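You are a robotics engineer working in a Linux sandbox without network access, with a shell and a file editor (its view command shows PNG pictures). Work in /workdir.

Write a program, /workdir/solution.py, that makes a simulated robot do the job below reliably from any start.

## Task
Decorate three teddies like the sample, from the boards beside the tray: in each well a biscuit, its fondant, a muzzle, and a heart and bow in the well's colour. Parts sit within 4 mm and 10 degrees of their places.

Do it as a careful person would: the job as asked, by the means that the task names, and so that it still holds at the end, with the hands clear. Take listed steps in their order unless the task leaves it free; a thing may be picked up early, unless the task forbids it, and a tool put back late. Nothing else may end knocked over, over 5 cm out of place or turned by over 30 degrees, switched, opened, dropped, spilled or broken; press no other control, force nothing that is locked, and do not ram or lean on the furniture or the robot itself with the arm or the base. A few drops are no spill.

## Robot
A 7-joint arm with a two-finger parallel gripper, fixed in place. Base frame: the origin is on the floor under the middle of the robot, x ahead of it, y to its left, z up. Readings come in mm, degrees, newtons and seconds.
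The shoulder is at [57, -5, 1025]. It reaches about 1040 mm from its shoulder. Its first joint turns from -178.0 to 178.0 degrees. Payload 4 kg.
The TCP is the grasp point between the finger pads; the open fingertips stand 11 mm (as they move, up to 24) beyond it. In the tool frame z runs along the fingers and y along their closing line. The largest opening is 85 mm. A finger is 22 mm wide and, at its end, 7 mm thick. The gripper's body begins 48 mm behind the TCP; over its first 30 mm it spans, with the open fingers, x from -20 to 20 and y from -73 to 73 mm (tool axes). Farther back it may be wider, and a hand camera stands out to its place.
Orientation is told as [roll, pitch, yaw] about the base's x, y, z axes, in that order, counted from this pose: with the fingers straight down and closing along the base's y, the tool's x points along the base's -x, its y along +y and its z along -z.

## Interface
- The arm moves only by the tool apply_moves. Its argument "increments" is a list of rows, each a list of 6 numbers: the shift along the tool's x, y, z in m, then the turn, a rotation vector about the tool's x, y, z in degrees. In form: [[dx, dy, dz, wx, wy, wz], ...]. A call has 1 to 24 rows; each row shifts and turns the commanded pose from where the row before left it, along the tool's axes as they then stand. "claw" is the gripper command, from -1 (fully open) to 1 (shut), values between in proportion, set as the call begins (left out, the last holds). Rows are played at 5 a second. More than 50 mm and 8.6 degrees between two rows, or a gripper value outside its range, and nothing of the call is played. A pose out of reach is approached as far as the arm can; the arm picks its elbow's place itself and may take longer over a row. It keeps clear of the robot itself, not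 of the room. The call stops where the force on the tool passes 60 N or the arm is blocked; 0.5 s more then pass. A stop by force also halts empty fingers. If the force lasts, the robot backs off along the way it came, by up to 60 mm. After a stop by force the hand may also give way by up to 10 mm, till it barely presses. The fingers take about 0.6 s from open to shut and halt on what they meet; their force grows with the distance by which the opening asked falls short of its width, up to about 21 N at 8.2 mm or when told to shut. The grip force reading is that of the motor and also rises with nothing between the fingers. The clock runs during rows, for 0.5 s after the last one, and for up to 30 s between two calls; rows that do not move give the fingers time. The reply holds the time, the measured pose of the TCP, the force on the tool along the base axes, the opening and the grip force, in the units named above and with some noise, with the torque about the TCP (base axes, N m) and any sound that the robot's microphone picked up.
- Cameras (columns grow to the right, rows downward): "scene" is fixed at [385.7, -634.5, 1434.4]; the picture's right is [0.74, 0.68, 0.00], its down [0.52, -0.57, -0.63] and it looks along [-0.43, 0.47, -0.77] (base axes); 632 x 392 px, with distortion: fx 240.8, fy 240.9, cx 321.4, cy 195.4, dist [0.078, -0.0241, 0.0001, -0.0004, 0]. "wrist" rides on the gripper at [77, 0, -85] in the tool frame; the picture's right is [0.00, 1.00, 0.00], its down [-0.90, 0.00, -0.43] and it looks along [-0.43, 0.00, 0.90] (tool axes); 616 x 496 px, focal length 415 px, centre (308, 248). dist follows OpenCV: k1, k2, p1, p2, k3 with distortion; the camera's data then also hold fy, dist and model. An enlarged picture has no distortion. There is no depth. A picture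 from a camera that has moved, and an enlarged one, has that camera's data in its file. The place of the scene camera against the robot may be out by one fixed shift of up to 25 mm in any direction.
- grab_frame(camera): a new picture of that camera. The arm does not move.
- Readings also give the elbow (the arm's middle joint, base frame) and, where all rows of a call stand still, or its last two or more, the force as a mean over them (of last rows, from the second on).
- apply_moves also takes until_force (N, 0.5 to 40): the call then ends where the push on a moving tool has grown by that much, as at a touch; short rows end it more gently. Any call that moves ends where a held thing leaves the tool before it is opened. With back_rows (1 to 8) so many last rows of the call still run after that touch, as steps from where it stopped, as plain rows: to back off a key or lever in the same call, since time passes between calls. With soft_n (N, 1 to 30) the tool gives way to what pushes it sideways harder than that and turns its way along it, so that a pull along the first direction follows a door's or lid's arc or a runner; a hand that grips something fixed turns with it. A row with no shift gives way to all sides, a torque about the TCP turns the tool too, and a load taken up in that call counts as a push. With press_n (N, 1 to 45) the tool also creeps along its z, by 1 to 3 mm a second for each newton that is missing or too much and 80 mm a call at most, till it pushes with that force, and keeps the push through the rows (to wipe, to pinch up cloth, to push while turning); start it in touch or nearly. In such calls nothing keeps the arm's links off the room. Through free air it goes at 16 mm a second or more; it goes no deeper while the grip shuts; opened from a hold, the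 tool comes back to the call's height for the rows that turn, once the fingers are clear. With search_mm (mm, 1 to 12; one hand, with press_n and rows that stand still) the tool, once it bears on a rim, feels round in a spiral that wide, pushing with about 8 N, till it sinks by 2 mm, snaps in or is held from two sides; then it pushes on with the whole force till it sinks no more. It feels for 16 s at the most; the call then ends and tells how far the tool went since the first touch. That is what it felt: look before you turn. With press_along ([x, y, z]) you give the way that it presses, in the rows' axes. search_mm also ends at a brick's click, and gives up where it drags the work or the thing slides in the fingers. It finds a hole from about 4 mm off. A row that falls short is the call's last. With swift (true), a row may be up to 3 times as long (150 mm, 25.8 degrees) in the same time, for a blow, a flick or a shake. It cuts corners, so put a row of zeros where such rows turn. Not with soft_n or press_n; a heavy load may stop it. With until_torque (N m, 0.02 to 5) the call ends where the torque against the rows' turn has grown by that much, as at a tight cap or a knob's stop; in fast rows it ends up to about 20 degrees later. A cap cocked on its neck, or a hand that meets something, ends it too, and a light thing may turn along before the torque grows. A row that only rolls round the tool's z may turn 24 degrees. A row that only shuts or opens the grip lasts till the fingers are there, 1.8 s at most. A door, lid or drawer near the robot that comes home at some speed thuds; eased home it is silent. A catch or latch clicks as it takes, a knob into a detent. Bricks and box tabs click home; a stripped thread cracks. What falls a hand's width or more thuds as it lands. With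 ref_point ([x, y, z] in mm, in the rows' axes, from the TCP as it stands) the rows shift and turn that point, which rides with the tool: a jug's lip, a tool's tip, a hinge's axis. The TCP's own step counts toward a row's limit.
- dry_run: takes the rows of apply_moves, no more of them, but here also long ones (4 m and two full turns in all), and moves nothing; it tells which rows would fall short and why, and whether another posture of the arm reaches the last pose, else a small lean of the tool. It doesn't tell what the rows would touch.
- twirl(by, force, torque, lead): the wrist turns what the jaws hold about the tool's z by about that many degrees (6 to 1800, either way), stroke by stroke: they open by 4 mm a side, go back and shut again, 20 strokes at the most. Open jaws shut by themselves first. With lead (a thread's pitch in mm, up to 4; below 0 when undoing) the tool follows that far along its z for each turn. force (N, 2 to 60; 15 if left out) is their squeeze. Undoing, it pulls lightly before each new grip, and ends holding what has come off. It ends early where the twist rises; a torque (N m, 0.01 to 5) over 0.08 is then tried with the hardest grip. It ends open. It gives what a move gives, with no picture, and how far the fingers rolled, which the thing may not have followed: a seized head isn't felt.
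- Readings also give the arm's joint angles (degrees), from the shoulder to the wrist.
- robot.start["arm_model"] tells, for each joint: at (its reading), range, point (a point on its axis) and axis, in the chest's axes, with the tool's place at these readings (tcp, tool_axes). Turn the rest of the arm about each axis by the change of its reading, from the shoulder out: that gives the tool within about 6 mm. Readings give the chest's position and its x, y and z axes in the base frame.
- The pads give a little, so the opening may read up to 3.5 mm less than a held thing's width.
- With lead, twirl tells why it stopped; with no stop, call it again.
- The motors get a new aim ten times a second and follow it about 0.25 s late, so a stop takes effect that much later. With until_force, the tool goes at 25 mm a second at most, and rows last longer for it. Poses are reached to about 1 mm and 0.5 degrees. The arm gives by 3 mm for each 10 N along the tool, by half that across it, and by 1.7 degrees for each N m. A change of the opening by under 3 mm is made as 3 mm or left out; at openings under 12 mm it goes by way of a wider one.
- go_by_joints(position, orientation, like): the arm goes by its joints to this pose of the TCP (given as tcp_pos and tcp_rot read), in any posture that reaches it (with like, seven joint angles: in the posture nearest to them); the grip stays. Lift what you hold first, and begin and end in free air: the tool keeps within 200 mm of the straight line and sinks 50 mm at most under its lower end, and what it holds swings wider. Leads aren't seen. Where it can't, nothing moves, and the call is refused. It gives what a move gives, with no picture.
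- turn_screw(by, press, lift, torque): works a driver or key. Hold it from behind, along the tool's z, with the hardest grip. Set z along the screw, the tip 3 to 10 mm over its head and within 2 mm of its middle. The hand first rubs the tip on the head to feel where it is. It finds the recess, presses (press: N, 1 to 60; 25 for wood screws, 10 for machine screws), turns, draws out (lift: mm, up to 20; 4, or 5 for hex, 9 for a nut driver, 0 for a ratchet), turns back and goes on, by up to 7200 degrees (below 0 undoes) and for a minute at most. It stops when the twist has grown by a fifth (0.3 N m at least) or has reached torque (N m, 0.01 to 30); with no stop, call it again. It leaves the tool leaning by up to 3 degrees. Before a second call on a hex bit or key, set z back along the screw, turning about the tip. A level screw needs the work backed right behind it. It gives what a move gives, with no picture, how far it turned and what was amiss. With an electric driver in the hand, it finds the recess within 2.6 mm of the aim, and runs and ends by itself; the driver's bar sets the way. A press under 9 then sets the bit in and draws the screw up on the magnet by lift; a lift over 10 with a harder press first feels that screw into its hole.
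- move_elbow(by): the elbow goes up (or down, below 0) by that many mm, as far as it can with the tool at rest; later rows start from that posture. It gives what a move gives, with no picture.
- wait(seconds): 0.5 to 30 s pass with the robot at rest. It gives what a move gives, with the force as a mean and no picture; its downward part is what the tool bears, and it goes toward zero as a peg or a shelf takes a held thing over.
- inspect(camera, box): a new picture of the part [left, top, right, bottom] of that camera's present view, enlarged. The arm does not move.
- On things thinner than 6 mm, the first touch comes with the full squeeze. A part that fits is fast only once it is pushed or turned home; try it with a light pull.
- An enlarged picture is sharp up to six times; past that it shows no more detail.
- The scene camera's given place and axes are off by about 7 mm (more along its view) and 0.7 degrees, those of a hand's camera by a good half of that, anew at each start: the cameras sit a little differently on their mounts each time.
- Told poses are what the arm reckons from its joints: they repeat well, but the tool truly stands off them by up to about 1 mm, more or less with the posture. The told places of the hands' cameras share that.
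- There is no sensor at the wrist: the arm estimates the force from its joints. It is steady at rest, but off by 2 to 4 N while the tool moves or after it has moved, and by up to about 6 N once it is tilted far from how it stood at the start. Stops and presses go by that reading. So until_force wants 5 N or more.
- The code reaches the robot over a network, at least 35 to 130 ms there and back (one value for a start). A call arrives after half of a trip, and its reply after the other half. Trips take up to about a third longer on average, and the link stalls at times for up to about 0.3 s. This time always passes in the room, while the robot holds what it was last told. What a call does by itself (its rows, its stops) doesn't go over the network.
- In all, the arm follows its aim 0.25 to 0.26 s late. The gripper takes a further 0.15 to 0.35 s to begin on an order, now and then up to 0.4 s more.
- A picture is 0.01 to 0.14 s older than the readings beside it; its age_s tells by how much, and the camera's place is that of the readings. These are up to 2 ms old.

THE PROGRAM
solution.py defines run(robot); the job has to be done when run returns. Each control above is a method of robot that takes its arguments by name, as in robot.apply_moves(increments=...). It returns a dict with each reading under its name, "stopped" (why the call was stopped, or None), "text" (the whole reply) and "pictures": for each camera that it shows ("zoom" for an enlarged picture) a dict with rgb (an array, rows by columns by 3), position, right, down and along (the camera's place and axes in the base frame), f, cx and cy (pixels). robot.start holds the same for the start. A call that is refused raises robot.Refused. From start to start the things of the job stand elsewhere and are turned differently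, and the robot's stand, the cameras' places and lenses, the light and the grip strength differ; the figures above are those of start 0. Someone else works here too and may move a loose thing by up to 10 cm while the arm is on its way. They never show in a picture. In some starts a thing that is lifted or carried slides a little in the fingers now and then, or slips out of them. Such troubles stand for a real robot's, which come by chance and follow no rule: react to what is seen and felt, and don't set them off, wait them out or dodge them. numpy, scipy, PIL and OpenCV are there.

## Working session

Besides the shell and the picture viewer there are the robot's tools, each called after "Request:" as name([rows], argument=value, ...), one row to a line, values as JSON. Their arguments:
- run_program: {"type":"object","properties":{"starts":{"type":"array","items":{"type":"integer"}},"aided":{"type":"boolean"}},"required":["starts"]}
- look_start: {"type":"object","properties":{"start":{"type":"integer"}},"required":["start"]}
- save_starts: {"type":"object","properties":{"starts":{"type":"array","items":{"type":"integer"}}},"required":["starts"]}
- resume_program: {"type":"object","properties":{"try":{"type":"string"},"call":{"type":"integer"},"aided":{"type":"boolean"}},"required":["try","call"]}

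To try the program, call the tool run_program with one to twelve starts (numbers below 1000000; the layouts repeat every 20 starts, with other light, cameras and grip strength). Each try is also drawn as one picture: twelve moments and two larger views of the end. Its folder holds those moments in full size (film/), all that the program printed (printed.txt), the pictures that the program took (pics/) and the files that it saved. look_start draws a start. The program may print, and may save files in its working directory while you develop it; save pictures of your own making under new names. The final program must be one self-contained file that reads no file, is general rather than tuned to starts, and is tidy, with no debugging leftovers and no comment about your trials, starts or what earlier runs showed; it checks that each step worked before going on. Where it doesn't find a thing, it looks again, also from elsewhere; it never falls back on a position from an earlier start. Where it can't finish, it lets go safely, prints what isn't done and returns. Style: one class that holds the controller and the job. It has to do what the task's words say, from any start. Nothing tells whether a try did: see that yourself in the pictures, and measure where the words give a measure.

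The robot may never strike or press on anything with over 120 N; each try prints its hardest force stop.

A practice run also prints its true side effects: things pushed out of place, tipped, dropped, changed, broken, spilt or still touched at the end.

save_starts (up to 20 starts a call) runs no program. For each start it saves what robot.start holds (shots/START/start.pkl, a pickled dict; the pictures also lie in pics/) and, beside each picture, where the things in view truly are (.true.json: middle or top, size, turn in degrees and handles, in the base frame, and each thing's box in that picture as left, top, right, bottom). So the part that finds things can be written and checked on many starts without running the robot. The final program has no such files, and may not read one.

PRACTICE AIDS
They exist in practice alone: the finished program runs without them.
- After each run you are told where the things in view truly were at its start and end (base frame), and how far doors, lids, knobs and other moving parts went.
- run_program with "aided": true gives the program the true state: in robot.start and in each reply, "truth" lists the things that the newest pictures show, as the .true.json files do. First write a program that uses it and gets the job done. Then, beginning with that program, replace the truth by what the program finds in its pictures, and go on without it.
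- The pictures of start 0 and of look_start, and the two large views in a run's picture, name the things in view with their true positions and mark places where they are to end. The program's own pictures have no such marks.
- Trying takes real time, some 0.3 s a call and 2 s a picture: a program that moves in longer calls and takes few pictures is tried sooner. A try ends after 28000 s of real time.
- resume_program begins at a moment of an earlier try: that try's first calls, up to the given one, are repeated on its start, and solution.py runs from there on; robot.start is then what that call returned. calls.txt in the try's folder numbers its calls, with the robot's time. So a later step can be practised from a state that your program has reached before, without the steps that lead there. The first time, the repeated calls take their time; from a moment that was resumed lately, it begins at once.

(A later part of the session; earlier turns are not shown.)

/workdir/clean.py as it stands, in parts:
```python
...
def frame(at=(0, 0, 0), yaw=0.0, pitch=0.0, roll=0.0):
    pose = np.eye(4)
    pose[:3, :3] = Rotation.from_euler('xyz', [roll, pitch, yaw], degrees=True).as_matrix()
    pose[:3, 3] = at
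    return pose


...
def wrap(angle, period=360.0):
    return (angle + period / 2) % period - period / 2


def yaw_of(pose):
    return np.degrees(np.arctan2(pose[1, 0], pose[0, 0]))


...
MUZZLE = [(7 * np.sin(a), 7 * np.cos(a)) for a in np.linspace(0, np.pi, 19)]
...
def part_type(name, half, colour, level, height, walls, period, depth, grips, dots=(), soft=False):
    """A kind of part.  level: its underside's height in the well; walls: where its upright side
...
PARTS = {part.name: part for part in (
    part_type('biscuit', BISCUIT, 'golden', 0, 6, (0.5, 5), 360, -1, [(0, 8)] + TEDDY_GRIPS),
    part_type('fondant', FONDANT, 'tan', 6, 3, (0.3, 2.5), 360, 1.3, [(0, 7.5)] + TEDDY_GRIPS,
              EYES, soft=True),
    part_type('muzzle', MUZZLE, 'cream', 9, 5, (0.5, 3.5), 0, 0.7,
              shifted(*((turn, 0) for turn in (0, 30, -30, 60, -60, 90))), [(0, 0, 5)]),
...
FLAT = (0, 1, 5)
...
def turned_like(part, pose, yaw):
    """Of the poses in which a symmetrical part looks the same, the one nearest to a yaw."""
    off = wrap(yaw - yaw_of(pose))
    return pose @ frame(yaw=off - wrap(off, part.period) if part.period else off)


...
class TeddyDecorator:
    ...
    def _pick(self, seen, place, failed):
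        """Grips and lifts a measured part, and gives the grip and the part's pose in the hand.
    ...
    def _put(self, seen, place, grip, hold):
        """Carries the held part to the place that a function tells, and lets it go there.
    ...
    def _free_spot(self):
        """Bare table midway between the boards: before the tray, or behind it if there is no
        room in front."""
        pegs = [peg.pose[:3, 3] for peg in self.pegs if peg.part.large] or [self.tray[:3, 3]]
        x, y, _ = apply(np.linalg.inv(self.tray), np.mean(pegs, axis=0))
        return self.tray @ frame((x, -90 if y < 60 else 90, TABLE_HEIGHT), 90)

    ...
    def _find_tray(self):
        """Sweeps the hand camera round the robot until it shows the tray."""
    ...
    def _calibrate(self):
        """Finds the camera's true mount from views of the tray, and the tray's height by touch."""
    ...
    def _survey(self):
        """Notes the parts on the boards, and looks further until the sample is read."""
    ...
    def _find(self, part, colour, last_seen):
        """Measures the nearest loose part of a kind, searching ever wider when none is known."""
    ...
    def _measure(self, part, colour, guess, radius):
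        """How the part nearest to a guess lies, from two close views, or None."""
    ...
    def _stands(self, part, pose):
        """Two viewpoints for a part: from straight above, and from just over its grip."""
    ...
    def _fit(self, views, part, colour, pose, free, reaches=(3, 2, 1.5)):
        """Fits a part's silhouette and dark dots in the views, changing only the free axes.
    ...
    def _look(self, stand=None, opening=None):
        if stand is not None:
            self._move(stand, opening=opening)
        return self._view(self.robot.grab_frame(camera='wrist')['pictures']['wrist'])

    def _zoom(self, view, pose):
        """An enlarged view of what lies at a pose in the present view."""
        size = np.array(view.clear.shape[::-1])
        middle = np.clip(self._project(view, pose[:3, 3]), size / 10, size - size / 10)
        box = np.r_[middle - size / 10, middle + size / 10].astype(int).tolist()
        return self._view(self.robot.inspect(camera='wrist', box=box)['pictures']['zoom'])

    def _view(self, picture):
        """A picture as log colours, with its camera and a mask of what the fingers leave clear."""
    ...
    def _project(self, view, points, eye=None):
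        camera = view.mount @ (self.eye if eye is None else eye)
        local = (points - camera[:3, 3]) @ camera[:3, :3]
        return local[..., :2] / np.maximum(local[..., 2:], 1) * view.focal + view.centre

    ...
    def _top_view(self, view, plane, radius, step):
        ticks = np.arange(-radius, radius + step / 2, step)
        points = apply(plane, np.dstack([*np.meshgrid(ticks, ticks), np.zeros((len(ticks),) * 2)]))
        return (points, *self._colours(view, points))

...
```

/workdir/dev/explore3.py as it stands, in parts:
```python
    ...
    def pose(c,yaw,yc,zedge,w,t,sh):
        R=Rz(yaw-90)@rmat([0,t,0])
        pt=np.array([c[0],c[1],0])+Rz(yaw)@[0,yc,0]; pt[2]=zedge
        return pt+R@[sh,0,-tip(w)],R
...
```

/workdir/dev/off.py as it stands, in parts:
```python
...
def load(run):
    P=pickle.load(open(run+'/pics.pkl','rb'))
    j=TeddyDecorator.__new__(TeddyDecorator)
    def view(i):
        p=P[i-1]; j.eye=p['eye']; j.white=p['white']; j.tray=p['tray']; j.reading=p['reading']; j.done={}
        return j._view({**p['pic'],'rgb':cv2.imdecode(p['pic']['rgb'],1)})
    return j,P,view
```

```bash
cd /workdir && sed -n 1,60p dev/dent.py; for f in x2 x3 x4 x5 x6 x7 x8; do echo "=== $f"; head -50 dev/$f.py; done 2>/dev/null | cut -c1-170 | head -260; grep -B3 -A1 '^CLEARANCE' src_v2/2_const.py
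```

```text
from off import *
import re
def scale(j,views,part,pose,colour='tan'):
    s=1.0
    for reach in (4,3,2,1.5):
        q=copy.copy(part); q.points=part.points*(s,1,1); q.dots=[]
        edges=[(v,*j._part_edges(v,q,colour,pose,reach)) for v in views]
        def misses(x):
            m=pose@nudge(np.r_[x[0],x[1],0,0,0,x[2]])
            return np.concatenate([j._misses(v,apply(m,rim*(1+x[3],1,1)+x[4]*part.normals),part.normals@m[:3,:3].T,px)[c&sh] for v,rim,px,c,sh in edges])
        x=least_squares(misses,np.zeros(5),loss='cauchy',f_scale=reach/4).x
        pose=pose@nudge(np.r_[x[0],x[1],0,0,0,x[2]]); s*=1+x[3]
    return s,pose
if __name__=='__main__':
  for run in sys.argv[1:]:
    j,P,view=load(run); print(run)
    for l in open(run+'/log.txt'):
        m=re.search(r' p(\d+) .*measure fondant.*true\((\d+) (-?\d+) z\d+-\d+ y(-?\d+)',l)
        if m:
            i=int(m[1]); pose=frame((int(m[2])+.5,int(m[3]),762.3),int(m[4]))
            print('%.1f'%(100-100*scale(j,[view(i-1),view(i)],PARTS['fondant'],pose)[0]),end=' ')
        m=re.search(r'grip ask (\S+) w (\S+) F (\S+)',l)
        if m: print('[%s %s]'%(m[1],m[3]),end=' ')
    print()
=== x2
import copy
WID=dict(fondant=40.4,muzzle=14.0,heart=19.2,bow=21.2)
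STR=dict(a=[3.1,-4.9],b=[3.6,0.4,-4.9],c=[2.7,-0.5,-4.9],d=[-4.9])
CYC=8
class X(Logged):
    def scale(j,views,part,pose,colour):
        s=1.0
        for reach in (3,2,1.5):
            q=copy.copy(part); q.points=part.points*(s,1,1); q.dots=[]
            edges=[(v,*j._part_edges(v,q,colour,pose,reach)) for v in views]
            def misses(x):
                m=pose@nudge(np.r_[x[0],x[1],0,0,0,x[2]*bool(part.period)])
                return np.concatenate([j._misses(v,apply(m,rim*(1+x[3],1,1)+x[4]*part.normals),part.normals@m[:3,:3].T,px)[c&sh] for v,rim,px,c,sh in edges]+[x*1e-3])
            x=least_squares(misses,np.zeros(5),loss='cauchy',f_scale=reach/4).x
            pose=pose@nudge(np.r_[x[0],x[1],0,0,0,x[2]*bool(part.period)]); s*=1+x[3]
        return 100-100*s
    def run(s):
        s._find_tray(); s._calibrate()
        for st in ((-300,-45),(300,-15),(-300,-150),(300,-140)): s._scan(apply(s.tray,(*st,0)))
        k=int(s.robot.start['tcp_pos'][0]*10); out=[]; rng=np.random.default_rng(k); keys=list(STR)
        for (name,colour),poses in s.stock.items():
            if name not in WID or colour=='yellow': continue
            part=PARTS[name]; W=WID[name]
            for guess in poses:
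                f=s._measure(part,colour,guess)
                if not f: continue
                k+=1; key=keys[k%len(keys)]; line=f'{name[:3]} {key}:'
                g=s._grip_pose(part,f.pose,part.depth); s._move(raised(g,12),opening=W+10,step=20); s._lower(g)
                for i in range(CYC):
                    s.slipped=False; at=''
                    for off in STR[key]:
                        s._grip(W+off)
                        if s.slipped and not at: at='L%.1f:'%off
                    r=s.reading; line+=' %s%.1f/%d'%(at,r['width'],r['gripper_force'])
                    s._grip(W+10)
                    if at: break
                    s._move(g@frame((0,rng.uniform(-.7,.7),0)))
                s._move(raised(s.aim,25),step=15)
                vs=[s._look(st,W+20) for st in s._stands(part,f.pose)]
                out.append(line+' dent %.1f'%s.scale(vs,part,f.pose,colour))
        open('x.txt','w').write('\n'.join(out)+'\n')
    def score(s): pass
    def note(s,*a): s.log('!!',*a)
Logged=X
=== x3
class X(Logged):
    def run(s):
        s._find_tray(); print(s.reading['clock'],s.reading['joint angles']); s._calibrate()
        spot=s.tray@frame((0,-110,TABLE_HEIGHT))
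        for lean in (0,30,40,50,60,70,-50,-60,-70,-78):
            def tool(h,l=lean): return spot@frame((0,0,h),0,l)@DOWN@frame((0,0,-tip_length(14)))
            s._move(tool(70),opening=14); s._move(tool(55 if abs(lean)>=50 else 30),step=15)
            t=s._lower(tool(-3),step=1.5); r=s.reading
            tip=apply(np.linalg.inv(spot)@tool_pose(r),(0,0,tip_length(14)))
            print(lean,t,'tip',tip,'corner %.1f'%(11*abs(np.sin(np.radians(lean)))),'F',r['ft_force'],'T',r['ft_torque'],np.round(r['joint angles']),(r['stopped'] or '')[
            s._move(raised(s.aim,40),step=20)
        s._move(tool(120,0))
    def score(s): pass
Logged=X
=== x4
class X(Logged):
    def true_pose(s,part,near):
        c=[t for t in s.truth if t['name']==TN[part.name]]
        t=min(c,key=lambda t:np.linalg.norm(np.array(t['centre'][:2])-near[:2,3]))
        return t
    def zoom(s,view,c,t,name):
        u=s._project(view,c); b=[int(u[0]-62),int(u[1]-50),int(u[0]+62),int(u[1]+50)]
        try: z=s.robot.inspect(camera='wrist',box=b)['pictures']['zoom']
        except Exception as e: return
        s.zooms.append(dict(name=name,t=t,pic={**z,'rgb':cv2.imencode('.png',z['rgb'])[1]},n=len(s.pics)))
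    def run(s):
        s.zooms=[]
        s._find_tray(); s._calibrate(); s._survey()
        stage=s.tray@frame((0,-105,TABLE_HEIGHT),90)
        for part,colour in ((PARTS['muzzle'],'cream'),(PARTS['heart'],'purple'),(PARTS['bow'],'green')):
            pose=s._find(part,colour,None); out=''; grip=part.grips[0]
            for k in range(7):
                held=s._pick(1,part,pose,[])
                if not held: out+=' pickfail'; break
                g,hold=held
                tool=stage@np.linalg.inv(hold)
                s._move(s._at_carry_height(tool,part,g,hold),step=25,careful=True)
                tool=raised(tool,max(0.3,s._rise_needed(s._relief(-5),tool,g.width)+0.5))
                s._move(raised(tool,6),step=10); s._lower(tool); s._grip(g.width+8); s._move(raised(s.aim,15))
                a,b=((66,-55),(-50,70))[k%2]
                def hand(lean,h=0,x=0): return stage@frame((0,x,h+11*abs(np.sin(np.radians(lean)))))@grip_pose(np.eye(4),grip,0,-90,lean)
                def corner(lean,h=0):
                    # lowest corner under the contact
                    return hand(lean,h,np.sign(lean)*(11*np.cos(np.radians(lean))+(1.5 if lean>0 else -0.5)))
                s._move(corner(a,15),opening=grip.width+8); s._move(corner(a,6),step=10)
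                if s._lower(corner(a,0.3)): out+=' T'; s._settle(raised(s.aim,0.5))
                s.cur=(part,stage,grip); s._grip(grip.width-SQUEEZE); s.slipped=False
                s._move(raised(s.aim,25),step=10)
                out+=' |%d w%.1f'%(a,s.reading['width'])
                s._move(hand(b,20),step=15,careful=True); s._move(hand(b,7),step=10)
                if s._lower(hand(b,2)): out+=' T'
                out+=' held' if s._holding() else ' LOST'
                s._grip(grip.width+14); s._move(raised(s.aim,40))
                s.tag=f'{part.name} {colour} find'
                v=s._look(s._stands(part,stage@frame(yaw=-90))[0],50); t=s.true_pose(part,stage)
                d=apply(np.linalg.inv(stage),t['centre'])
                out+=' t%d(%d,%d)'%(t['tilt'],d[0],d[1])
                guess=frame((*t['centre'][:2],stage[2,3]),t['yaw'])
                for j,st in enumerate(list(s._stands(part,guess))+[frame(guess[:3,3]+(0,0,22),yaw_of(s.tray)-90,-35)@DOWN@frame((0,0,-24))]):
                    v=s._look(st,50)
                    if k<3: s.zoom(v,np.array(t['centre']),t,j)
                pose=s._measure(part,colour,guess) if part.name!='muzzle' else turned_like(part,guess,yaw_of(stage))
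                if pose is None or 30<t['tilt']<150: out+=' nomeasure'; pose=guess
            print(part.name,out)
            held=s._pick(1,part,pose,[])
=== x5
class X(Logged):
    def true_pose(s,part,near,lim=70):
        c=[t for t in s.truth if t['name']==TN[part.name] and np.linalg.norm(np.array(t['centre'][:2])-near[:2,3])<lim]
        return min(c,key=lambda t:np.linalg.norm(np.array(t['centre'][:2])-near[:2,3])) if c else None
    def run(s):
        s._find_tray(); s._calibrate()
        s._scan(apply(s.tray,(-300,-100,0)))
        stage=s.tray@frame((0,-90,TABLE_HEIGHT),90)
        part,colour=PARTS['muzzle'],'cream'
        pose=s._find(part,colour,None); grip=part.grips[0]; tilt=0; n=0
        for k in range(16):
            held=s._pick(1,part,pose,[])
            if not held: print('pickfail'); break
            g,hold=held
            tool=stage@np.linalg.inv(hold)
            s._move(s._at_carry_height(tool,part,g,hold),step=25,careful=True)
            tool=raised(tool,max(0.3,s._rise_needed(s._relief(-5),tool,g.width)+0.5))
            s._move(raised(tool,6),step=10); s._lower(tool); s._grip(g.width+8); s._move(raised(s.aim,15))
            a,b,h,o=((66,-55,2,14),(68,-62,15,14),(66,-55,2,3),(68,-68,30,14))[n%4]; n+=tilt>150
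            def hand(lean,h=0,x=0): return stage@frame((0,x,h+11*abs(np.sin(np.radians(lean)))))@grip_pose(np.eye(4),grip,0,-90,lean)
            def corner(lean,h=0): return hand(lean,h,np.sign(lean)*(11*np.cos(np.radians(lean))+1.5))
            s._move(corner(a,15),opening=grip.width+8); s._move(corner(a,6),step=10); out='t%d %s'%(tilt,(a,b,h,o))
            if s._lower(corner(a,0.3)): out+=' T'; s._settle(raised(s.aim,0.5))
            s.cur=(part,stage,grip); s._grip(grip.width-SQUEEZE); s.slipped=False
            s._move(raised(s.aim,25),step=10)
            s._move(hand(b,h+18),step=15,careful=True); s._move(hand(b,h+5),step=10)
            if s._lower(hand(b,h)): out+=' T'
            s.tag='held'; s._look(); t=s.true_pose(part,stage)
            out+=' held%d'%s._holding()+(' t%d z%d'%(t['tilt'],t['foot_top_z'][0]-750) if t else ' ?')
            at=apply(np.linalg.inv(stage),t['centre']) if t else np.zeros(3)
            s._grip(grip.width+o); s._move(raised(s.aim,40))
            s.tag=f'{part.name} {colour} find'
            for st in list(s._stands(part,stage@frame(yaw=-90)))+[s._overhead(stage[:3,3],200),s._overhead(s.tray[:3,3],290)]:
                s._look(st,50); t=s.true_pose(part,stage)
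                if t: break
            if not t: print(out,'gone'); break
            d=apply(np.linalg.inv(stage),t['centre'])-at; tilt=t['tilt']
            print(out,'-> t%d(%d,%d)'%(t['tilt'],d[0],d[1]))
            guess=frame((*t['centre'][:2],stage[2,3]),t['yaw'])
            pose=turned_like(part,guess,yaw_of(stage))
            if 30<tilt<150:
                for st in s._stands(part,guess): s._look(st,50)
    def score(s): pass
Logged=X
=== x6
class X(Logged):
    def true_of(s,part,near,lim=80):
        c=[t for t in s.truth if t['name']==TN[part.name] and np.linalg.norm(np.array(t['centre'][:2])-near[:2,3])<lim]
        return min(c,key=lambda t:np.linalg.norm(np.array(t['centre'][:2])-near[:2,3])) if c else None
    def _set_down(s,tool,grip):
        super()._set_down(tool,grip)
        if s.turning:
            s.tag='between'; s._look(s._stands(s.turning,s._free_spot())[0],45); t=s.true_of(s.turning,s._free_spot())
            s.out+=' %s'%(t and '%d@%d'%(t['tilt'],change_between(s._free_spot(),frame(t['centre']))[1]))
    def run(s):
        s._find_tray(); s._calibrate(); s._survey(); s.well=0; s.turning=None
        rng=np.random.default_rng(int(s.tray[0,3]*10))
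        for w,(name,colour,leans) in enumerate((('bow','pink',(-22,17)),('bow','green',(-30,17)),('bow','purple',(-15,17)),('muzzle','cream',(-22,17)))):
            part=PARTS[name]; last=None; s.out=name+' '+str(leans)+':'
            for k in range(5):
                seen=s._find(part,colour,last)
                if seen is None: s.out+=' lost'; break
                t=s.true_of(part,seen.pose,15)
                s.out+=' [%s %s]'%(t and int(t['tilt']),'up' if seen.face_up else 'down' if seen.part.flat else 'edge')
                place=s._free_spot if k<4 else (lambda: s.tray@frame(((w%3-1)*86,w//3*20-10,0)))
                held=s._pick(seen,place(),[])
                arrived=held and s._put(seen,place,*held)
                if not arrived: s.out+=' x'
                s.turning=part
                if arrived and k<4: s._turn_over(part,leans if seen.part.flat else leans[1:])
                last=s.aim; s.turning=None
            s.stock[name,colour]=[]
            print(s.out)
    def score(s): pass
Logged=X
=== x7
class X(Logged):
    def run(s):
        s._find_tray(); s._calibrate()
        for st in OVER_BOARDS: s._scan(apply(s.tray,(*st,0)))
        part=PARTS['fondant']; s.well=0
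        for gi in (1,6,2):
            grip=part.grips[gi]
            seen=s._find(part,'tan',None)
            W=[];F=[];T=[];S=[]
            for k in range(12):
                if seen is None: break
                tool=raised(min((grip_pose(seen.pose,grip,-90,l) for l in sorted(range(-30,31,3),key=abs)),key=s._overreach),-1.3)
                s.cur=(part,seen.pose,grip)
                s._reach_down(tool,grip,tool@frame((0,0,-25)),tool@frame((0,0,-9)))
                s._play(STILL*4,grip.tight); r=s.reading
                W.append(r['width']); F.append(r['gripper_force'])
                s._play(STILL*4,grip.width+8); s._move(raised(s.aim,20))
                seen=s._measure(part,'tan',seen.pose,30)
                if r['stopped'] or F[-1]<1.5: break
            print(gi,'ask %.1f n'%grip.tight,len(W),'w',W[0],W[len(W)//2],W[-2:],'F',np.percentile(F,[0,50,100]),'S'*bool(r['stopped']))
    def score(s): pass
Logged=X
=== x8
class X(Logged):
    def run(s):
        s._find_tray(); s._calibrate(); s._survey()
        part=PARTS['fondant']; s.well=0
        spot=s._free_spot()@frame(yaw=-90)
        seen=s._find(part,'tan',None); held=s._pick(seen,spot,[])
        if not held: return print('no first pick')
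        s._put(seen,lambda:spot,*held); pose=spot; out={}
        for k in range(2):
          for gi in (0,1,3):
            for c in (0.3,0.8,-0.2,1.3):
                seen=s._find(part,'tan',pose)
                if seen is None or seen.pose[2,3]>s.tray[2,3]-2: print('lost',gi,c); break
                grip=part.grips[gi]; pose=seen.pose.copy(); dz=pose[2,3]-s.tray[2,3]+5; pose[2,3]=s.tray[2,3]-5
                tool=raised(min((grip_pose(pose,grip,t,0) for t in(-90,90)),key=lambda t:abs(s._twist(t))),c)
                s.cur=(part,pose,grip)
                s._reach_down(tool,grip,tool@frame((0,0,-25)),tool@frame((0,0,-9))); z0=s.reading['tcp_pos'][2]
                s._close_on(grip); r=s.reading; hold=np.linalg.inv(tool_pose(r))@pose; ok=s._holding()
                if ok:
                    s._move(raised(s.aim,12),step=10); s._move(s.aim@frame((0,25,0)),step=25,careful=True); ok=s._holding()
                if ok: s._set_down(raised(spot@np.linalg.inv(hold),0.8),grip); pose=spot
                else: s._grip(grip.wide); s._move(raised(s.aim,25))
                out.setdefault((gi,c),[]).append('%s z%+.1f F%.0f%s'%('ok' if ok else 'NO',r['tcp_pos'][2]-z0,r['gripper_force'],'S'*bool(r['stopped'])))
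        for gi in (0,1,3): print(gi,' | '.join('%.1f: '%c+', '.join(out.get((gi,c),[])) for c in (1.3,0.8,0.3,-0.2)))
    def score(s): pass
Logged=X

# The fingers close in one go from a little wider than a part to well under its width: a first
# touch with an opening just under the width comes far harder and dents sugar.
CLEARANCE = 8.0
SQUEEZE = 4.8
```

```bash
cd /workdir && python - <<'EOF'
import json,glob,collections
D=collections.defaultdict(list)
for f in glob.glob('shots/*/pics/*.true.json'):
    for t in json.load(open(f))['things']: D[t['name']].append(t)
for n,ts in D.items(): print(n,len(ts),ts[0]['size'],'yaw' in ts[0], sorted({t.get('yaw') for t in ts},key=str)[:4], [k for k in ts[0] if k not in('name','centre','size','yaw','tilt','foot_top_z','box')])
EOF
cat dev/drop.py | head -60; cat mk.sh
```

```text
teddy tray 40 [270.0, 100.0, 9.0] True [-35.0, -38.0, -39.0, -41.0] []
bare teddy biscuit 120 [60.0, 60.0, 6.0] True [-34.0, -39.0, -40.0, -41.0] []
fondant teddy cover 120 [58.0, 58.0, 4.0] True [-37.0, -38.0, -39.0, -40.0] []
tummy heart 106 [19.0, 17.0, 4.0] True [-37.0, -38.0, -39.0, -40.0] []
sugar bow 92 [21.0, 10.0, 5.0] True [-37.0, -38.0, -39.0, -40.0] []
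drying board 8 [250.0, 190.0, 12.0] True [-39.0, -41.0, -43.0, -44.0] []
rolling pin 6 [228.0, 26.0, 26.0] True [170.0] []
sugar muzzle 82 [14.0, 14.0, 5.0] True [-34.0, -39.0, -40.0, -41.0] []
biscuit board 12 [250.0, 190.0, 12.0] True [-39.0, -45.0, -48.0, -49.0] []
sample teddy 10 [74.0, 88.0, 16.0] True [-39.0, -48.0, -49.0] []
class X(Logged):
    """Lets go of each part once, at a random point of its way, to exercise the recovery."""
    dropped=None
    def _fill(s,well,part):
        if s.dropped is None: s.dropped=set(); s.rng=np.random.default_rng(int(time.time()))
        s.key=(well,part.name); super()._fill(well,part)
    def _move(s,goal,opening=None,step=45.0,careful=False):
        if careful and step==25 and s.key not in s.dropped and s._holding():
            s.dropped.add(s.key); rows=s._rows(goal,step,True); k=int(s.rng.integers(1,len(rows)-2))
            if s._play(rows[:k]) :
                s._play(rows[k:k+4],s.opening+12); s.slipped=True; s.note('DROP',s.key)
            return False
        return super()._move(goal,opening,step,careful)
Logged=X
#!/bin/sh
cat src/1_head.py src/2_const.py src/3_job.py > clean.py
if [ "$1" = clean ]; then cp clean.py solution.py; else cat clean.py dev/log.py $1 > solution.py; fi
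python -c "import solution"Traceback (most recent call last):
  File "<stdin>", line 5, in <module>
KeyError: 'size'
```

```bash
cd /workdir && cp -r src src_v7 && cp solution.py good_046.py && cat dev/log.py dev/off.py; cat src/1_head.py | tail -5
```

```text
# ---------------- development logging
import pickle, time, traceback
np.set_printoptions(suppress=True, precision=1, linewidth=200)
TN={'biscuit':'bare teddy biscuit','fondant':'fondant teddy cover','heart':'tummy heart','bow':'sugar bow','muzzle':'sugar muzzle'}
def ps(T): return None if T is None else '(%.1f %.1f %.1f y%.1f t%.1f)'%(*T[:3,3],yaw_of(T),tilt_of(T))
class Logged(TeddyDecorator):
    def __init__(s,robot):
        super().__init__(robot); s.lines=[]; s.truth=robot.start.get('truth',[]); s.pics=[]; s.ncall=0; s.notes=[]; s.tag=''
    def log(s,*a): s.lines.append('%4.0f c%d p%d '%(s.reading['clock'],s.ncall,len(s.pics))+' '.join(str(x) for x in a))
    def note(s,*a): s.log('!!',*a); s.notes.append(s.lines[-1])
    def tr(s,name,T):
        c=[t for t in s.truth if t['name']==TN.get(name,name)]
        if not c: return ''
        t=min(c,key=lambda t:np.linalg.norm(np.array(t['centre'][:2])-T[:2,3]))
        return 'true(%d %d z%d-%d y%d t%d)'%(*t['centre'][:2],*t['foot_top_z'],t['yaw'],t['tilt'])
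    def _play(s,rows,opening=None,**o):
        ok=super()._play(rows,opening,**o); s.ncall+=(len(rows)+23)//24 if ok else 1; r=s.reading; s.truth=r.get('truth',s.truth)
        if not ok:
            why=r['stopped'] or 'reach'; why='SLIP' if 'left the' in why else 'touch' if 'changed by' in why else why[:70]
            (s.log if why=='touch' and s.tag=='cal' else s.note)('stop',why,r['tcp_pos'],r['width'])
        snd=[l for l in r['text'].splitlines() if 'sound' in l.lower() or 'heard' in l.lower()]
        if snd: s.note(snd)
        return ok
    def _look(s,stand=None,opening=None):
        if stand is not None: s._move(stand,opening=opening)
        g=s.robot.grab_frame(camera='wrist'); s.ncall+=1; s.truth=g.get('truth',s.truth); p=g['pictures']['wrist']
        s.pics.append(dict(tag=s.tag,pic={**p,'rgb':cv2.imencode('.png',p['rgb'],[cv2.IMWRITE_PNG_COMPRESSION,1])[1]},reading={k:v for k,v in s.reading.items() if k in('tcp_pos','tcp_rot','width','joint angles','clock')},truth=s.truth,eye=s.eye,white=s.white,tray=s.tray,done=dict(s.done)))
        return s._view(p)
    def _calibrate(s):
        s.tag='cal'; super()._calibrate(); s.log('cal',change_between(np.eye(4),s.eye).round(2).tolist(),ps(s.tray),s.tr('teddy tray',s.tray),s.white)
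    def _track_tray(s,view):
        d=super()._track_tray(view)
        if d>1.5: s.note('tray moved %.1f'%d,ps(s.tray),s.tr('teddy tray',s.tray))
        return d
    def _survey(s):
        s.tag='sample'; super()._survey(); s.log('layout',{k:ps(v) for k,v in s.layout.items()},{k:len(v) for k,v in s.stock.items()})
    def _scan(s,point,wanted=None):
        if wanted: s.tag='scan'
        super()._scan(point,wanted)
        if wanted: s.log('scan',np.round(point[:2]),[tuple(p[:2,3].round().astype(int).tolist()) for p in s.stock[wanted[0][0].name,wanted[0][1]]],s.tr(wanted[0][0].name,frame(point)))
    def _locate(s,views,part,colour,guess,radius):
        f=super()._locate(views,part,colour,guess,radius)
        s.log('  locate',part.name,f and '%s m %.2f dots %d'%(ps(f.pose),f.match,f.dots)); return f
    def _measure(s,part,colour,guess,radius):
        s.tag=f'{part.name} {colour} '+('find' if radius>50 else 'check'); f=super()._measure(part,colour,guess,radius)
        well=None if radius>50 else s.well
        (s.note if f is None or not f.face_up else s.log)(' measure',part.name,well,ps(f and f.pose),s.tr(part.name,guess if f is None else f.pose),change_between(s._place(well,part),f.pose)[[0,1,5]] if f is not None and well is not None else '',
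            '' if f is None else ('' if f.face_up else ' DOWN' if f.part.flat else ' EDGE'))
        return f
    def _shading(s,z,seen):
        r=super()._shading(z,seen); s.log('  rim %s %s %.3f'%(seen.part.name,seen.colour,r),s.tr(seen.part.name,seen.pose)); s.pics[-1]['zoom']=(s.zoompic,seen.part.name,seen.colour,seen.pose); return r
    def _view(s,p):
        if p['f']>1000: s.ncall+=1; s.zoompic={**p,'rgb':cv2.imencode('.png',p['rgb'])[1]}
        return super()._view(p)
    def _turn_over(s,part,leans):
        s.note('TURN',len(leans)); super()._turn_over(part,leans)
    def _drag(s,part,pose):
        s.note('DRAG'); super()._drag(part,pose)
    def _swing(s,goal):
        q=s.reading['joint angles']; super()._swing(goal); s.ncall+=1; s.log('swing',np.round(q[:3]),np.round(s.reading['joint angles'][:3]),s.reading['stopped'] or '')
    def _choose_grip(s,part,pose,place,failed):
        i,tool=super()._choose_grip(part,pose,place,failed); s.cur=(part,pose,part.grips[i])
        s.log('  choose',i,'tilt %.0f overlap %.1f twist %.0f'%(tilt_of(tool@DOWN),overlap(*s.cur,tool),s._twist(tool))); return i,tool
    def _grip(s,o):
        closing=o<s.opening; super()._grip(o); r=s.reading
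        if closing: s.log('  grip ask %.1f w %.1f F %.1f overlap %.1f'%(o,r['width'],r['gripper_force'],overlap(*s.cur,tool_pose(r))))
    def _pick(s,seen,place,failed):
        h=super()._pick(seen,place,failed)
        if h is None: s.note(' pick failed',seen.part.name,s.tr(seen.part.name,s.aim))
        return h
    def _seen_hold(s,view,seen,hold):
        h=super()._seen_hold(view,seen,hold); d=change_between(hold,h); part=seen.part
        (s.note if h is hold or abs(d[:2]).max()>2.5 else s.log)('  held',part.name,d[[0,1,2,5]],ps(view.tool@h),s.tr(part.name,view.tool@h),'w',s.reading['width']); return h
    def _put(s,seen,*a):
        s.tag=f'{seen.part.name} {seen.colour} hover'; ok=super()._put(seen,*a)
        if not ok: s.note(' put failed',seen.part.name,s.tr(seen.part.name,s.aim))
        return ok
    def _fill(s,well,part):
        s.well=well; s.log('FILL',well,part.name); super()._fill(well,part)
        if (well,part.name) not in s.done: s.note('fill failed',well,part.name)
    def _inspect(s,well):
        s.tag='inspect'; before=set(s.done); super()._inspect(well)
        if before-set(s.done): s.note('reopened',before-set(s.done))
    def score(s):
        s._look_down(s.tray[:3,3],85); T=s.truth
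        tr=[t for t in T if t['name']=='teddy tray']
        if not tr: return
        I=np.linalg.inv(frame([*tr[0]['centre'][:2],755],tr[0]['yaw'])); out=[]; worst=np.zeros(3)
        for k,y in dict(biscuit=0,fondant=0,muzzle=7,heart=-15.5,bow=22.5).items():
            for w in range(3):
                c=[(apply(I,[*t['centre'][:2],t['foot_top_z'][0]])-((w-1)*86,4+y,PARTS[k].level),t) for t in T if t['name']==TN[k]]
                if not c: out.append(f'{k[:3]}{w} unseen'); continue
                d,t=min(c,key=lambda x:np.linalg.norm(x[0]))
                e=(np.linalg.norm(d),abs(wrap(t['yaw']-tr[0]['yaw'],PARTS[k].period)) if PARTS[k].period else 0,t['tilt']); worst=np.maximum(worst,e)
                s.log('score',k,w,d,e[1:])
                if e[0]>2.4 or e[1]>5 or e[2]>3: out.append('%s%d %.1f/%d/%d'%(k[:3],w,*e))
        print('worst',worst,' '.join(out))
def run(robot):
    j=Logged(robot); t0=time.process_time()
    try:
        j.run()
        if 'truth' in robot.start: j.score()
    except Exception: print(traceback.format_exc()[-900:])
    open('log.txt','w').write('\n'.join(j.lines)+'\n'); pickle.dump(j.pics,open('pics.pkl','wb'))
    print('cpu %.0f pics %d notes %d slips %d'%(time.process_time()-t0,len(j.pics),len(j.notes),sum('SLIP' in n for n in j.notes)))
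import pickle,sys,cv2,numpy as np,copy
sys.path.insert(0,'.')
from clean import *
np.set_printoptions(suppress=True, precision=1, linewidth=200)
def load(run):
    P=pickle.load(open(run+'/pics.pkl','rb'))
    j=TeddyDecorator.__new__(TeddyDecorator)
    def view(i):
        p=P[i-1]; j.eye=p['eye']; j.white=p['white']; j.tray=p['tray']; j.reading=p['reading']; j.done={}
        return j._view({**p['pic'],'rgb':cv2.imdecode(p['pic']['rgb'],1)})
    return j,P,view

def altered(record, **changes):
    return SimpleNamespace(**{**vars(record), **changes})
```

```bash
cd /workdir && cat > dev/x9.py <<'EOF'
class X(Logged):
    def run(s):
        s._find_tray(); s._calibrate(); s._survey(); s.well=0
        rng=np.random.default_rng(int(s.tray[0,3]*10)); part=PARTS['muzzle']; data=[]
        fon=PARTS['fondant']; seen=s._find(fon,'tan',None); spot=s._free_spot()@frame(yaw=-90); held=s._pick(seen,spot,[]); s._put(seen,lambda:spot,*held)
        places=[spot@frame((0,-10,3)), s.tray@frame((0,4,0)), s.tray@frame((-86,4,0)), spot@frame((-70,10,0)), s.tray@frame((86,4,0))]
        for m in range(3):
            seen=s._measure(part,'cream',s.stock['muzzle','cream'].pop(0),30)
            for k in range(3):
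                if seen is None: break
                place=places[(m+k*2)%5 if k<2 else (1,2,4)[m]]@frame((0,(0,0,20)[k]*(1 if m!=1 else -1),0),rng.uniform(-60,60))
                held=s._pick(seen,place,[])
                if not held or not s._put(seen,lambda:place,*held): break
                guess=turned_like(part,place,yaw_of(s.tray))
                seen=s._measure(part,'cream',guess,30)
                if seen is None: break
                above=s._look(s._stands(part,guess)[0],34); t=min((t for t in s.truth if t['name']=='sugar muzzle'),key=lambda t:np.linalg.norm(np.array(t['centre'][:2])-seen.pose[:2,3]))
                s._zoom(above,seen.pose); s.pics[-1]['zoom']=(s.zoompic,'muzzle','cream',seen.pose); s.pics[-1]['t']=(t,m,k)
                seen.pose=turned_like(part,seen.pose,t['yaw']+(0,20,50)[m])
    def score(s): pass
Logged=X
EOF
./mk.sh dev/x9.py
```

```text
(no output)
```

Request:
run_program(starts=[160,163,167,174], aided=true)

```text
start 160: the program ran to its end; ended at 236 s after 162 calls; force stops 0; side effects: none; picture: runs/047_start160/film.png
truly, at the start (base frame, mm): teddy tray middle [463.0, 505.0, 754.0], turned -38.0 degrees; bare teddy biscuit middle [195.0, 785.0, 765.0], turned -45.0 degrees; fondant teddy cover middle [612.0, 364.0, 764.0], turned -43.0 degrees; tummy heart middle [661.0, 208.0, 764.0], turned -43.0 degrees; sugar bow middle [553.0, 267.0, 765.0], turned -43.0 degrees; bare teddy biscuit middle [253.0, 727.0, 765.0], turned -45.0 degrees; fondant teddy cover middle [673.0, 309.0, 764.0], turned -43.0 degrees; tummy heart middle [544.0, 316.0, 764.0], turned -43.0 degrees; sugar bow middle [612.0, 213.0, 765.0], turned -43.0 degrees; bare teddy biscuit middle [311.0, 669.0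, 765.0], turned -45.0 degrees; fondant teddy cover middle [733.0, 253.0, 764.0], turned -43.0 degrees; tummy heart middle [602.0, 262.0, 764.0], turned -43.0 degrees; sugar bow middle [671.0, 159.0, 764.0], turned -43.0 degrees; drying board middle [638.0, 271.0, 756.0], turned -43.0 degrees
truly, at the end (base frame, mm): teddy tray middle [463.0, 505.0, 754.0], turned -38.0 degrees; fondant teddy cover middle [401.0, 439.0, 752.0], turned -38.0 degrees; sugar muzzle middle [420.0, 551.0, 757.0], turned -17.0 degrees; tummy heart middle [661.0, 208.0, 764.0], turned -43.0 degrees; sugar bow middle [553.0, 267.0, 765.0], turned -43.0 degrees; fondant teddy cover middle [673.0, 309.0, 764.0], turned -43.0 degrees; sugar muzzle middle [467.0, 507.0, 757.0], turned -31.0 degrees; tummy heart middle [544.0, 316.0, 764.0], turned -43.0 degrees; sugar bow middle [612.0, 213.0, 765.0], turned -43.0 degrees; bare teddy biscuit middle [311.0, 669.0, 765.0], turned -45.0 degrees; fondant teddy cover middle [733.0, 253.0, 764.0], turned -43.0 degrees; sugar muzzle middle [387.0, 569.0, 757.0], turned -15.0 degrees; tummy heart middle [602.0, 262.0, 764.0], turned -43.0 degrees; sugar bow middle [671.0, 159.0, 764.0], turned -43.0 degrees; rolling pin middle [643.0, 558.0, 763.0], turned 170.0 degrees; biscuit board middle [216.0, 690.0, 756.0], turned -45.0 degrees
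truly, parts that move: kitchen scale tare button slides from 0 (shut) to 2 (open) mm: -0 at the start, -0 to -0 on the way, -0 at the end
cpu 20 pics 39 notes 7 slips 0

start 163: the program ran to its end; ended at 250 s after 164 calls; force stops 0; side effects: none; picture: runs/047_start163/film.png
truly, at the start (base frame, mm): teddy tray middle [389.0, 408.0, 754.0], turned -47.0 degrees; bare teddy biscuit middle [144.0, 705.0, 765.0], turned -52.0 degrees; fondant teddy cover middle [553.0, 265.0, 764.0], turned -39.0 degrees; tummy heart middle [611.0, 112.0, 764.0], turned -39.0 degrees; sugar bow middle [499.0, 165.0, 765.0], turned -39.0 degrees; bare teddy biscuit middle [195.0, 641.0, 765.0], turned -52.0 degrees; fondant teddy cover middle [617.0, 213.0, 764.0], turned -39.0 degrees; tummy heart middle [487.0, 213.0, 764.0], turned -39.0 degrees; sugar bow middle [561.0, 114.0, 765.0], turned -39.0 degrees; bare teddy biscuit middle [246.0, 577.0, 765.0], turned -52.0 degrees; fondant teddy cover middle [680.0, 161.0, 764.0], turned -39.0 degrees; tummy heart middle [549.0, 163.0, 764.0], turned -39.0 degrees; sugar bow middle [623.0, 63.0, 764.0], turned -39.0 degrees; drying board middle [584.0, 173.0, 756.0], turned -39.0 degrees; rolling pin middle [608.0, 452.0, 763.0], turned 170.0 degrees; kitchen scale tare button middle [786.0, 188.0, 769.0], slid to -0.0 (shut 0.0, open 2.0)
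truly, at the end (base frame, mm): teddy tray middle [391.0, 407.0, 754.0], turned -47.0 degrees; bare teddy biscuit middle [144.0, 705.0, 765.0], turned -52.0 degrees; fondant teddy cover middle [321.0, 349.0, 752.0], turned -47.0 degrees; sugar muzzle middle [338.0, 470.0, 757.0], turned -51.0 degrees; tummy heart middle [611.0, 112.0, 764.0], turned -39.0 degrees; sugar bow middle [499.0, 165.0, 765.0], turned -39.0 degrees; bare teddy biscuit middle [195.0, 641.0, 765.0], turned -52.0 degrees; fondant teddy cover middle [617.0, 213.0, 764.0], turned -39.0 degrees; sugar muzzle middle [382.0, 433.0, 757.0], turned -37.0 degrees; tummy heart middle [487.0, 213.0, 764.0], turned -39.0 degrees; sugar bow middle [561.0, 114.0, 765.0], turned -39.0 degrees; bare teddy biscuit middle [246.0, 577.0, 765.0], turned -52.0 degrees; fondant teddy cover middle [680.0, 161.0, 764.0], turned -39.0 degrees; sugar muzzle middle [363.0, 455.0, 757.0], turned -12.0 degrees; tummy heart middle [549.0, 163.0, 764.0], turned -39.0 degrees; sugar bow middle [623.0, 63.0, 764.0], turned -39.0 degrees
truly, parts that move: kitchen scale tare button slides from 0 (shut) to 2 (open) mm: -0 at the start, -0 to -0 on the way, -0 at the end
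cpu 21 pics 41 notes 11 slips 0

start 167: the program ran to its end; ended at 211 s after 140 calls; force stops 0; side effects: none; picture: runs/047_start167/film.png
truly, at the start (base frame, mm): teddy tray middle [525.0, 380.0, 754.0], turned -44.0 degrees; bare teddy biscuit middle [270.0, 639.0, 765.0], turned -49.0 degrees; fondant teddy cover middle [675.0, 214.0, 764.0], turned -39.0 degrees; sugar muzzle middle [251.0, 514.0, 764.0], turned -49.0 degrees; sugar bow middle [623.0, 113.0, 765.0], turned -39.0 degrees; bare teddy biscuit middle [324.0, 577.0, 765.0], turned -49.0 degrees; fondant teddy cover middle [739.0, 163.0, 764.0], turned -39.0 degrees; sugar muzzle middle [280.0, 480.0, 764.0], turned -49.0 degrees; tummy heart middle [610.0, 161.0, 764.0], turned -39.0 degrees; sugar bow middle [685.0, 63.0, 765.0], turned -39.0 degrees; bare teddy biscuit middle [378.0, 515.0, 765.0], turned -49.0 degrees; fondant teddy cover middle [803.0, 111.0, 764.0], turned -39.0 degrees; tummy heart middle [672.0, 111.0, 764.0], turned -39.0 degrees; sugar bow middle [748.0, 13.0, 764.0], turned -39.0 degrees; drying board middle [707.0, 122.0, 756.0], turned -39.0 degrees
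truly, at the end (base frame, mm): teddy tray middle [526.0, 380.0, 754.0], turned -44.0 degrees; bare teddy biscuit middle [270.0, 639.0, 765.0], turned -49.0 degrees; fondant teddy cover middle [471.0, 309.0, 752.0], turned -44.0 degrees; bare teddy biscuit middle [324.0, 577.0, 765.0], turned -49.0 degrees; fondant teddy cover middle [739.0, 163.0, 764.0], turned -39.0 degrees; sugar muzzle middle [454.0, 466.0, 757.0], turned 1.0 degrees; bare teddy biscuit middle [378.0, 515.0, 765.0], turned -49.0 degrees; fondant teddy cover middle [803.0, 111.0, 764.0], turned -39.0 degrees; biscuit board middle [285.0, 543.0, 756.0], turned -49.0 degrees; fondant bear middle [379.0, 685.0, 758.0]; heart cutter middle [601.0, 671.0, 760.0], turned -45.0 degrees; rolling pin middle [714.0, 416.0, 763.0], turned 170.0 degrees; sample teddy middle [200.0, 576.0, 763.0], turned -49.0 degrees; fondant bear middle [331.0, 730.0, 758.0]; fondant heart middle [727.0, 569.0, 759.0]; teddy bear cutter middle [622.0, 718.0, 758.0], turned -45.0 degrees
truly, parts that move: pink gift box lid turns from 0 (shut) to 125 (open) degrees: -0 at the start, -0 to -0 on the way, -0 at the end; kitchen scale tare button slides from 0 (shut) to 2 (open) mm: -0 at the start, -0 to -0 on the way, -0 at the end
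cpu 21 pics 35 notes 7 slips 0

start 174: the program ran to its end; ended at 212 s after 141 calls; force stops 0; side effects: none; picture: runs/047_start174/film.png
truly, at the start (base frame, mm): teddy tray middle [469.0, 395.0, 754.0], turned -62.0 degrees; bare teddy biscuit middle [212.0, 701.0, 765.0], turned -51.0 degrees; fondant teddy cover middle [640.0, 250.0, 764.0], turned -41.0 degrees; tummy heart middle [694.0, 95.0, 764.0], turned -41.0 degrees; sugar bow middle [584.0, 151.0, 765.0], turned -41.0 degrees; bare teddy biscuit middle [264.0, 637.0, 765.0], turned -51.0 degrees; fondant teddy cover middle [702.0, 196.0, 764.0], turned -41.0 degrees; tummy heart middle [573.0, 199.0, 764.0], turned -41.0 degrees; sugar bow middle [645.0, 98.0, 765.0], turned -41.0 degrees; bare teddy biscuit middle [317.0, 574.0, 765.0], turned -51.0 degrees; fondant teddy cover middle [765.0, 143.0, 764.0], turned -41.0 degrees; tummy heart middle [634.0, 147.0, 764.0], turned -41.0 degrees; sugar bow middle [705.0, 46.0, 764.0], turned -41.0 degrees; drying board middle [668.0, 157.0, 756.0], turned -41.0 degrees; rolling pin middle [679.0, 451.0, 763.0], turned 170.0 degrees
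truly, at the end (base frame, mm): teddy tray middle [468.0, 397.0, 754.0], turned -62.0 degrees; bare teddy biscuit middle [212.0, 701.0, 765.0], turned -51.0 degrees; fondant teddy cover middle [384.0, 363.0, 752.0], turned -61.0 degrees; sugar muzzle middle [426.0, 489.0, 757.0], turned -11.0 degrees; bare teddy biscuit middle [264.0, 637.0, 765.0], turned -51.0 degrees; fondant teddy cover middle [702.0, 196.0, 764.0], turned -41.0 degrees; sugar muzzle middle [469.0, 411.0, 757.0], turned -125.0 degrees; bare teddy biscuit middle [317.0, 574.0, 765.0], turned -51.0 degrees; fondant teddy cover middle [765.0, 143.0, 764.0], turned -41.0 degrees; sugar muzzle middle [379.0, 369.0, 756.0], turned -107.0 degrees; biscuit board middle [224.0, 604.0, 756.0], turned -51.0 degrees; fondant bear middle [344.0, 720.0, 758.0]; heart cutter middle [566.0, 706.0, 760.0], turned -45.0 degrees; rolling pin middle [679.0, 451.0, 763.0], turned 170.0 degrees; fondant heart middle [692.0, 604.0, 759.0]; fondant bear middle [296.0, 766.0, 758.0]
truly, parts that move: pink gift box lid turns from 0 (shut) to 125 (open) degrees: -0 at the start, -0 to -0 on the way, -0 at the end
cpu 19 pics 35 notes 9 slips 1
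```

```bash
cd /workdir && cat > dev/t13.py <<'EOF'
from off import *
import glob
part=PARTS['muzzle']; tiles=[]
oval=part_type('muzzle',np.multiply(MUZZLE,(0.92,1)),'cream',9,5,(0.5,3.5),180,0.7,[],[])
def nose(j,z,pose):
    points,colours,_=j._top_view(z,pose@frame(part.dots[0]),3.6,0.05)
    light=colours[...,2]; lin=np.exp(light)
    thr=(np.percentile(lin,10)+np.percentile(lin,70))/2
    p=points[lin<thr][:,:2]; w,v=np.linalg.eigh(np.cov(p.T))
    return np.degrees(np.arctan2(v[1,0],v[0,0])),100*(1-np.sqrt(w[0]/w[1]))
for run in sorted(glob.glob('runs/047*')):
    j,P,view=load(run)
    for i,p in enumerate(P):
        if 't' not in p: continue
        v=view(i+1); zp,_,_,pose=p['zoom']; z=j._view({**zp,'rgb':cv2.imdecode(zp['rgb'],1)}); t,m,k=p['t']
        pose=turned_like(part,pose,yaw_of(j.tray))
        a,e=nose(j,z,pose); a2,e2=nose(j,v,pose)
        f=j._fit([z],oval,'cream',pose,FLAT,(1.5,1,1))
        ray=(z.mount@j.eye)[:3,3]-pose[:3,3]
        print(run[-3:],m,k,'rel %4d'%wrap(t['yaw']-yaw_of(j.tray)),'t%d'%t['tilt'],'view %2.0f'%np.degrees(np.arccos(ray[2]/np.linalg.norm(ray))),'nose %5.1f e %4.1f'%(wrap(a-t['yaw'],180),e),'plain %5.1f e %4.1f'%(wrap(a2-t['yaw'],180),e2),'fit %5.1f m %.2f'%(wrap(yaw_of(f.pose)-t['yaw'],180),f.match))
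        u=j._project(z,pose[:3,3]+(0,0,4)).astype(int); im=cv2.imdecode(zp['rgb'],1); tiles.append(cv2.resize(cv2.getRectSubPix(im,(300,300),tuple(map(float,u))),(220,220)))
while len(tiles)%8: tiles.append(tiles[0]*0)
cv2.imwrite('pics/a.png',np.vstack([np.hstack(tiles[i:i+8]) for i in range(0,len(tiles),8)]))
EOF
python dev/t13.py; grep -h '!!' runs/047*/log.txt | cut -c1-130 | head -40
```

```text
160 0 0 rel   53 t0 view  5 nose   5.0 e  2.7 plain  15.1 e  1.3 fit -10.0 m 1.00
160 0 1 rel   21 t0 view  6 nose   0.8 e  4.7 plain   6.5 e  4.3 fit   6.5 m 1.00
160 1 0 rel    6 t0 view  5 nose   1.3 e  1.3 plain  -3.0 e  0.2 fit   6.2 m 1.00
160 2 0 rel   21 t0 view  4 nose  -1.8 e  1.7 plain -26.4 e  2.5 fit  -6.0 m 1.00
163 0 0 rel  -46 t0 view  6 nose  -0.2 e  2.2 plain  10.7 e  2.8 fit  23.8 m 1.00
163 0 1 rel   36 t0 view  7 nose  -0.6 e  5.9 plain  -8.8 e  5.9 fit   6.4 m 1.00
163 1 0 rel    9 t0 view  6 nose  -2.1 e  6.5 plain  -3.6 e  5.2 fit  -0.1 m 1.00
163 2 0 rel   -4 t0 view  6 nose  -4.1 e  2.6 plain  -8.5 e  3.4 fit  -0.4 m 1.00
167 0 0 rel   54 t0 view  7 nose -66.2 e  0.5 plain  88.5 e  2.4 fit -53.6 m 0.00
167 1 0 rel   -8 t0 view  8 nose  12.4 e  0.3 plain -19.9 e  3.9 fit  13.5 m 0.00
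167 2 0 rel   45 t0 view  8 nose -70.3 e  0.0 plain -53.4 e  2.9 fit -40.6 m 0.00
174 0 0 rel  -45 t0 view  6 nose -32.0 e  0.6 plain  36.4 e  0.9 fit  48.4 m 0.00
174 1 0 rel  -63 t0 view  6 nose  14.9 e  0.3 plain  22.7 e  1.0 fit  66.4 m 0.00
174 2 0 rel   49 t0 view  7 nose -75.8 e  0.6 plain -48.0 e  3.4 fit -42.2 m 0.00
 147 c92 p27 !! DRAG
 153 c95 p27 !! stop touch [393.9, 564.2, 783.8] 0.0
 158 c98 p27 !!  pick failed muzzle true(386 570 z755-760 y-15 t0)
 198 c131 p33 !!  pick failed muzzle true(466 508 z755-760 y-31 t0)
 225 c155 p39 !! DRAG
 231 c158 p39 !! stop touch [403.5, 560.7, 783.7] 0.0
 236 c161 p39 !!  pick failed muzzle true(420 551 z755-760 y-17 t0)
 155 c95 p29 !! DRAG
 162 c98 p29 !! stop touch [335.4, 470.0, 783.6] 0.0
 167 c101 p29 !!  pick failed muzzle true(346 464 z755-760 y-12 t0)
 184 c113 p32 !! tray moved 1.6 (389.2 406.2 755.5 y-46.5 t0.0) true(390 407 z750-759 y-47 t0)
 184 c113 p32 !!   held muzzle [-0. -0.  0.  0.] (390.8 409.5 776.6 y-42.2 t0.2) true(392 410 z776-781 y-40 t0) w 12.5
 197 c127 p35 !! DRAG
 203 c130 p35 !! stop touch [391.4, 414.3, 783.5] 0.0
 209 c133 p35 !!  pick failed muzzle true(381 433 z755-760 y-37 t0)
 238 c158 p41 !! DRAG
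 245 c161 p41 !! stop touch [336.4, 469.3, 783.7] 0.0
 250 c164 p41 !!  pick failed muzzle true(363 455 z755-760 y-12 t0)
 133 c79 p23 !!  pick failed muzzle true(463 300 z753-758 y10 t0)
 160 c102 p29 !! DRAG
 166 c105 p29 !! stop touch [531.5, 382.0, 783.8] 0.0
 171 c108 p29 !!  pick failed muzzle true(548 372 z755-760 y-54 t0)
 200 c133 p35 !! DRAG
 206 c136 p35 !! stop touch [463.9, 447.8, 783.5] 0.0
 212 c139 p35 !!  pick failed muzzle true(454 466 z755-760 y1 t0)
 129 c79 p23 !! stop SLIP [375.3, 360.3, 801.8] 6.6
 133 c82 p23 !!  pick failed muzzle true(379 369 z753-758 y-107 t0)
 161 c104 p29 !! DRAG
 167 c107 p29 !! stop touch [471.6, 401.4, 783.8] 0.0
 170 c109 p29 !! stop touch [467.9, 414.8, 783.9] 0.0
 171 c110 p29 !!  pick failed muzzle true(470 409 z755-760 y-125 t0)
 201 c135 p35 !! DRAG
 207 c138 p35 !! stop touch [427.0, 476.2, 783.8] 0.0
 212 c141 p35 !!  pick failed muzzle true(426 489 z755-760 y-11 t0)
```

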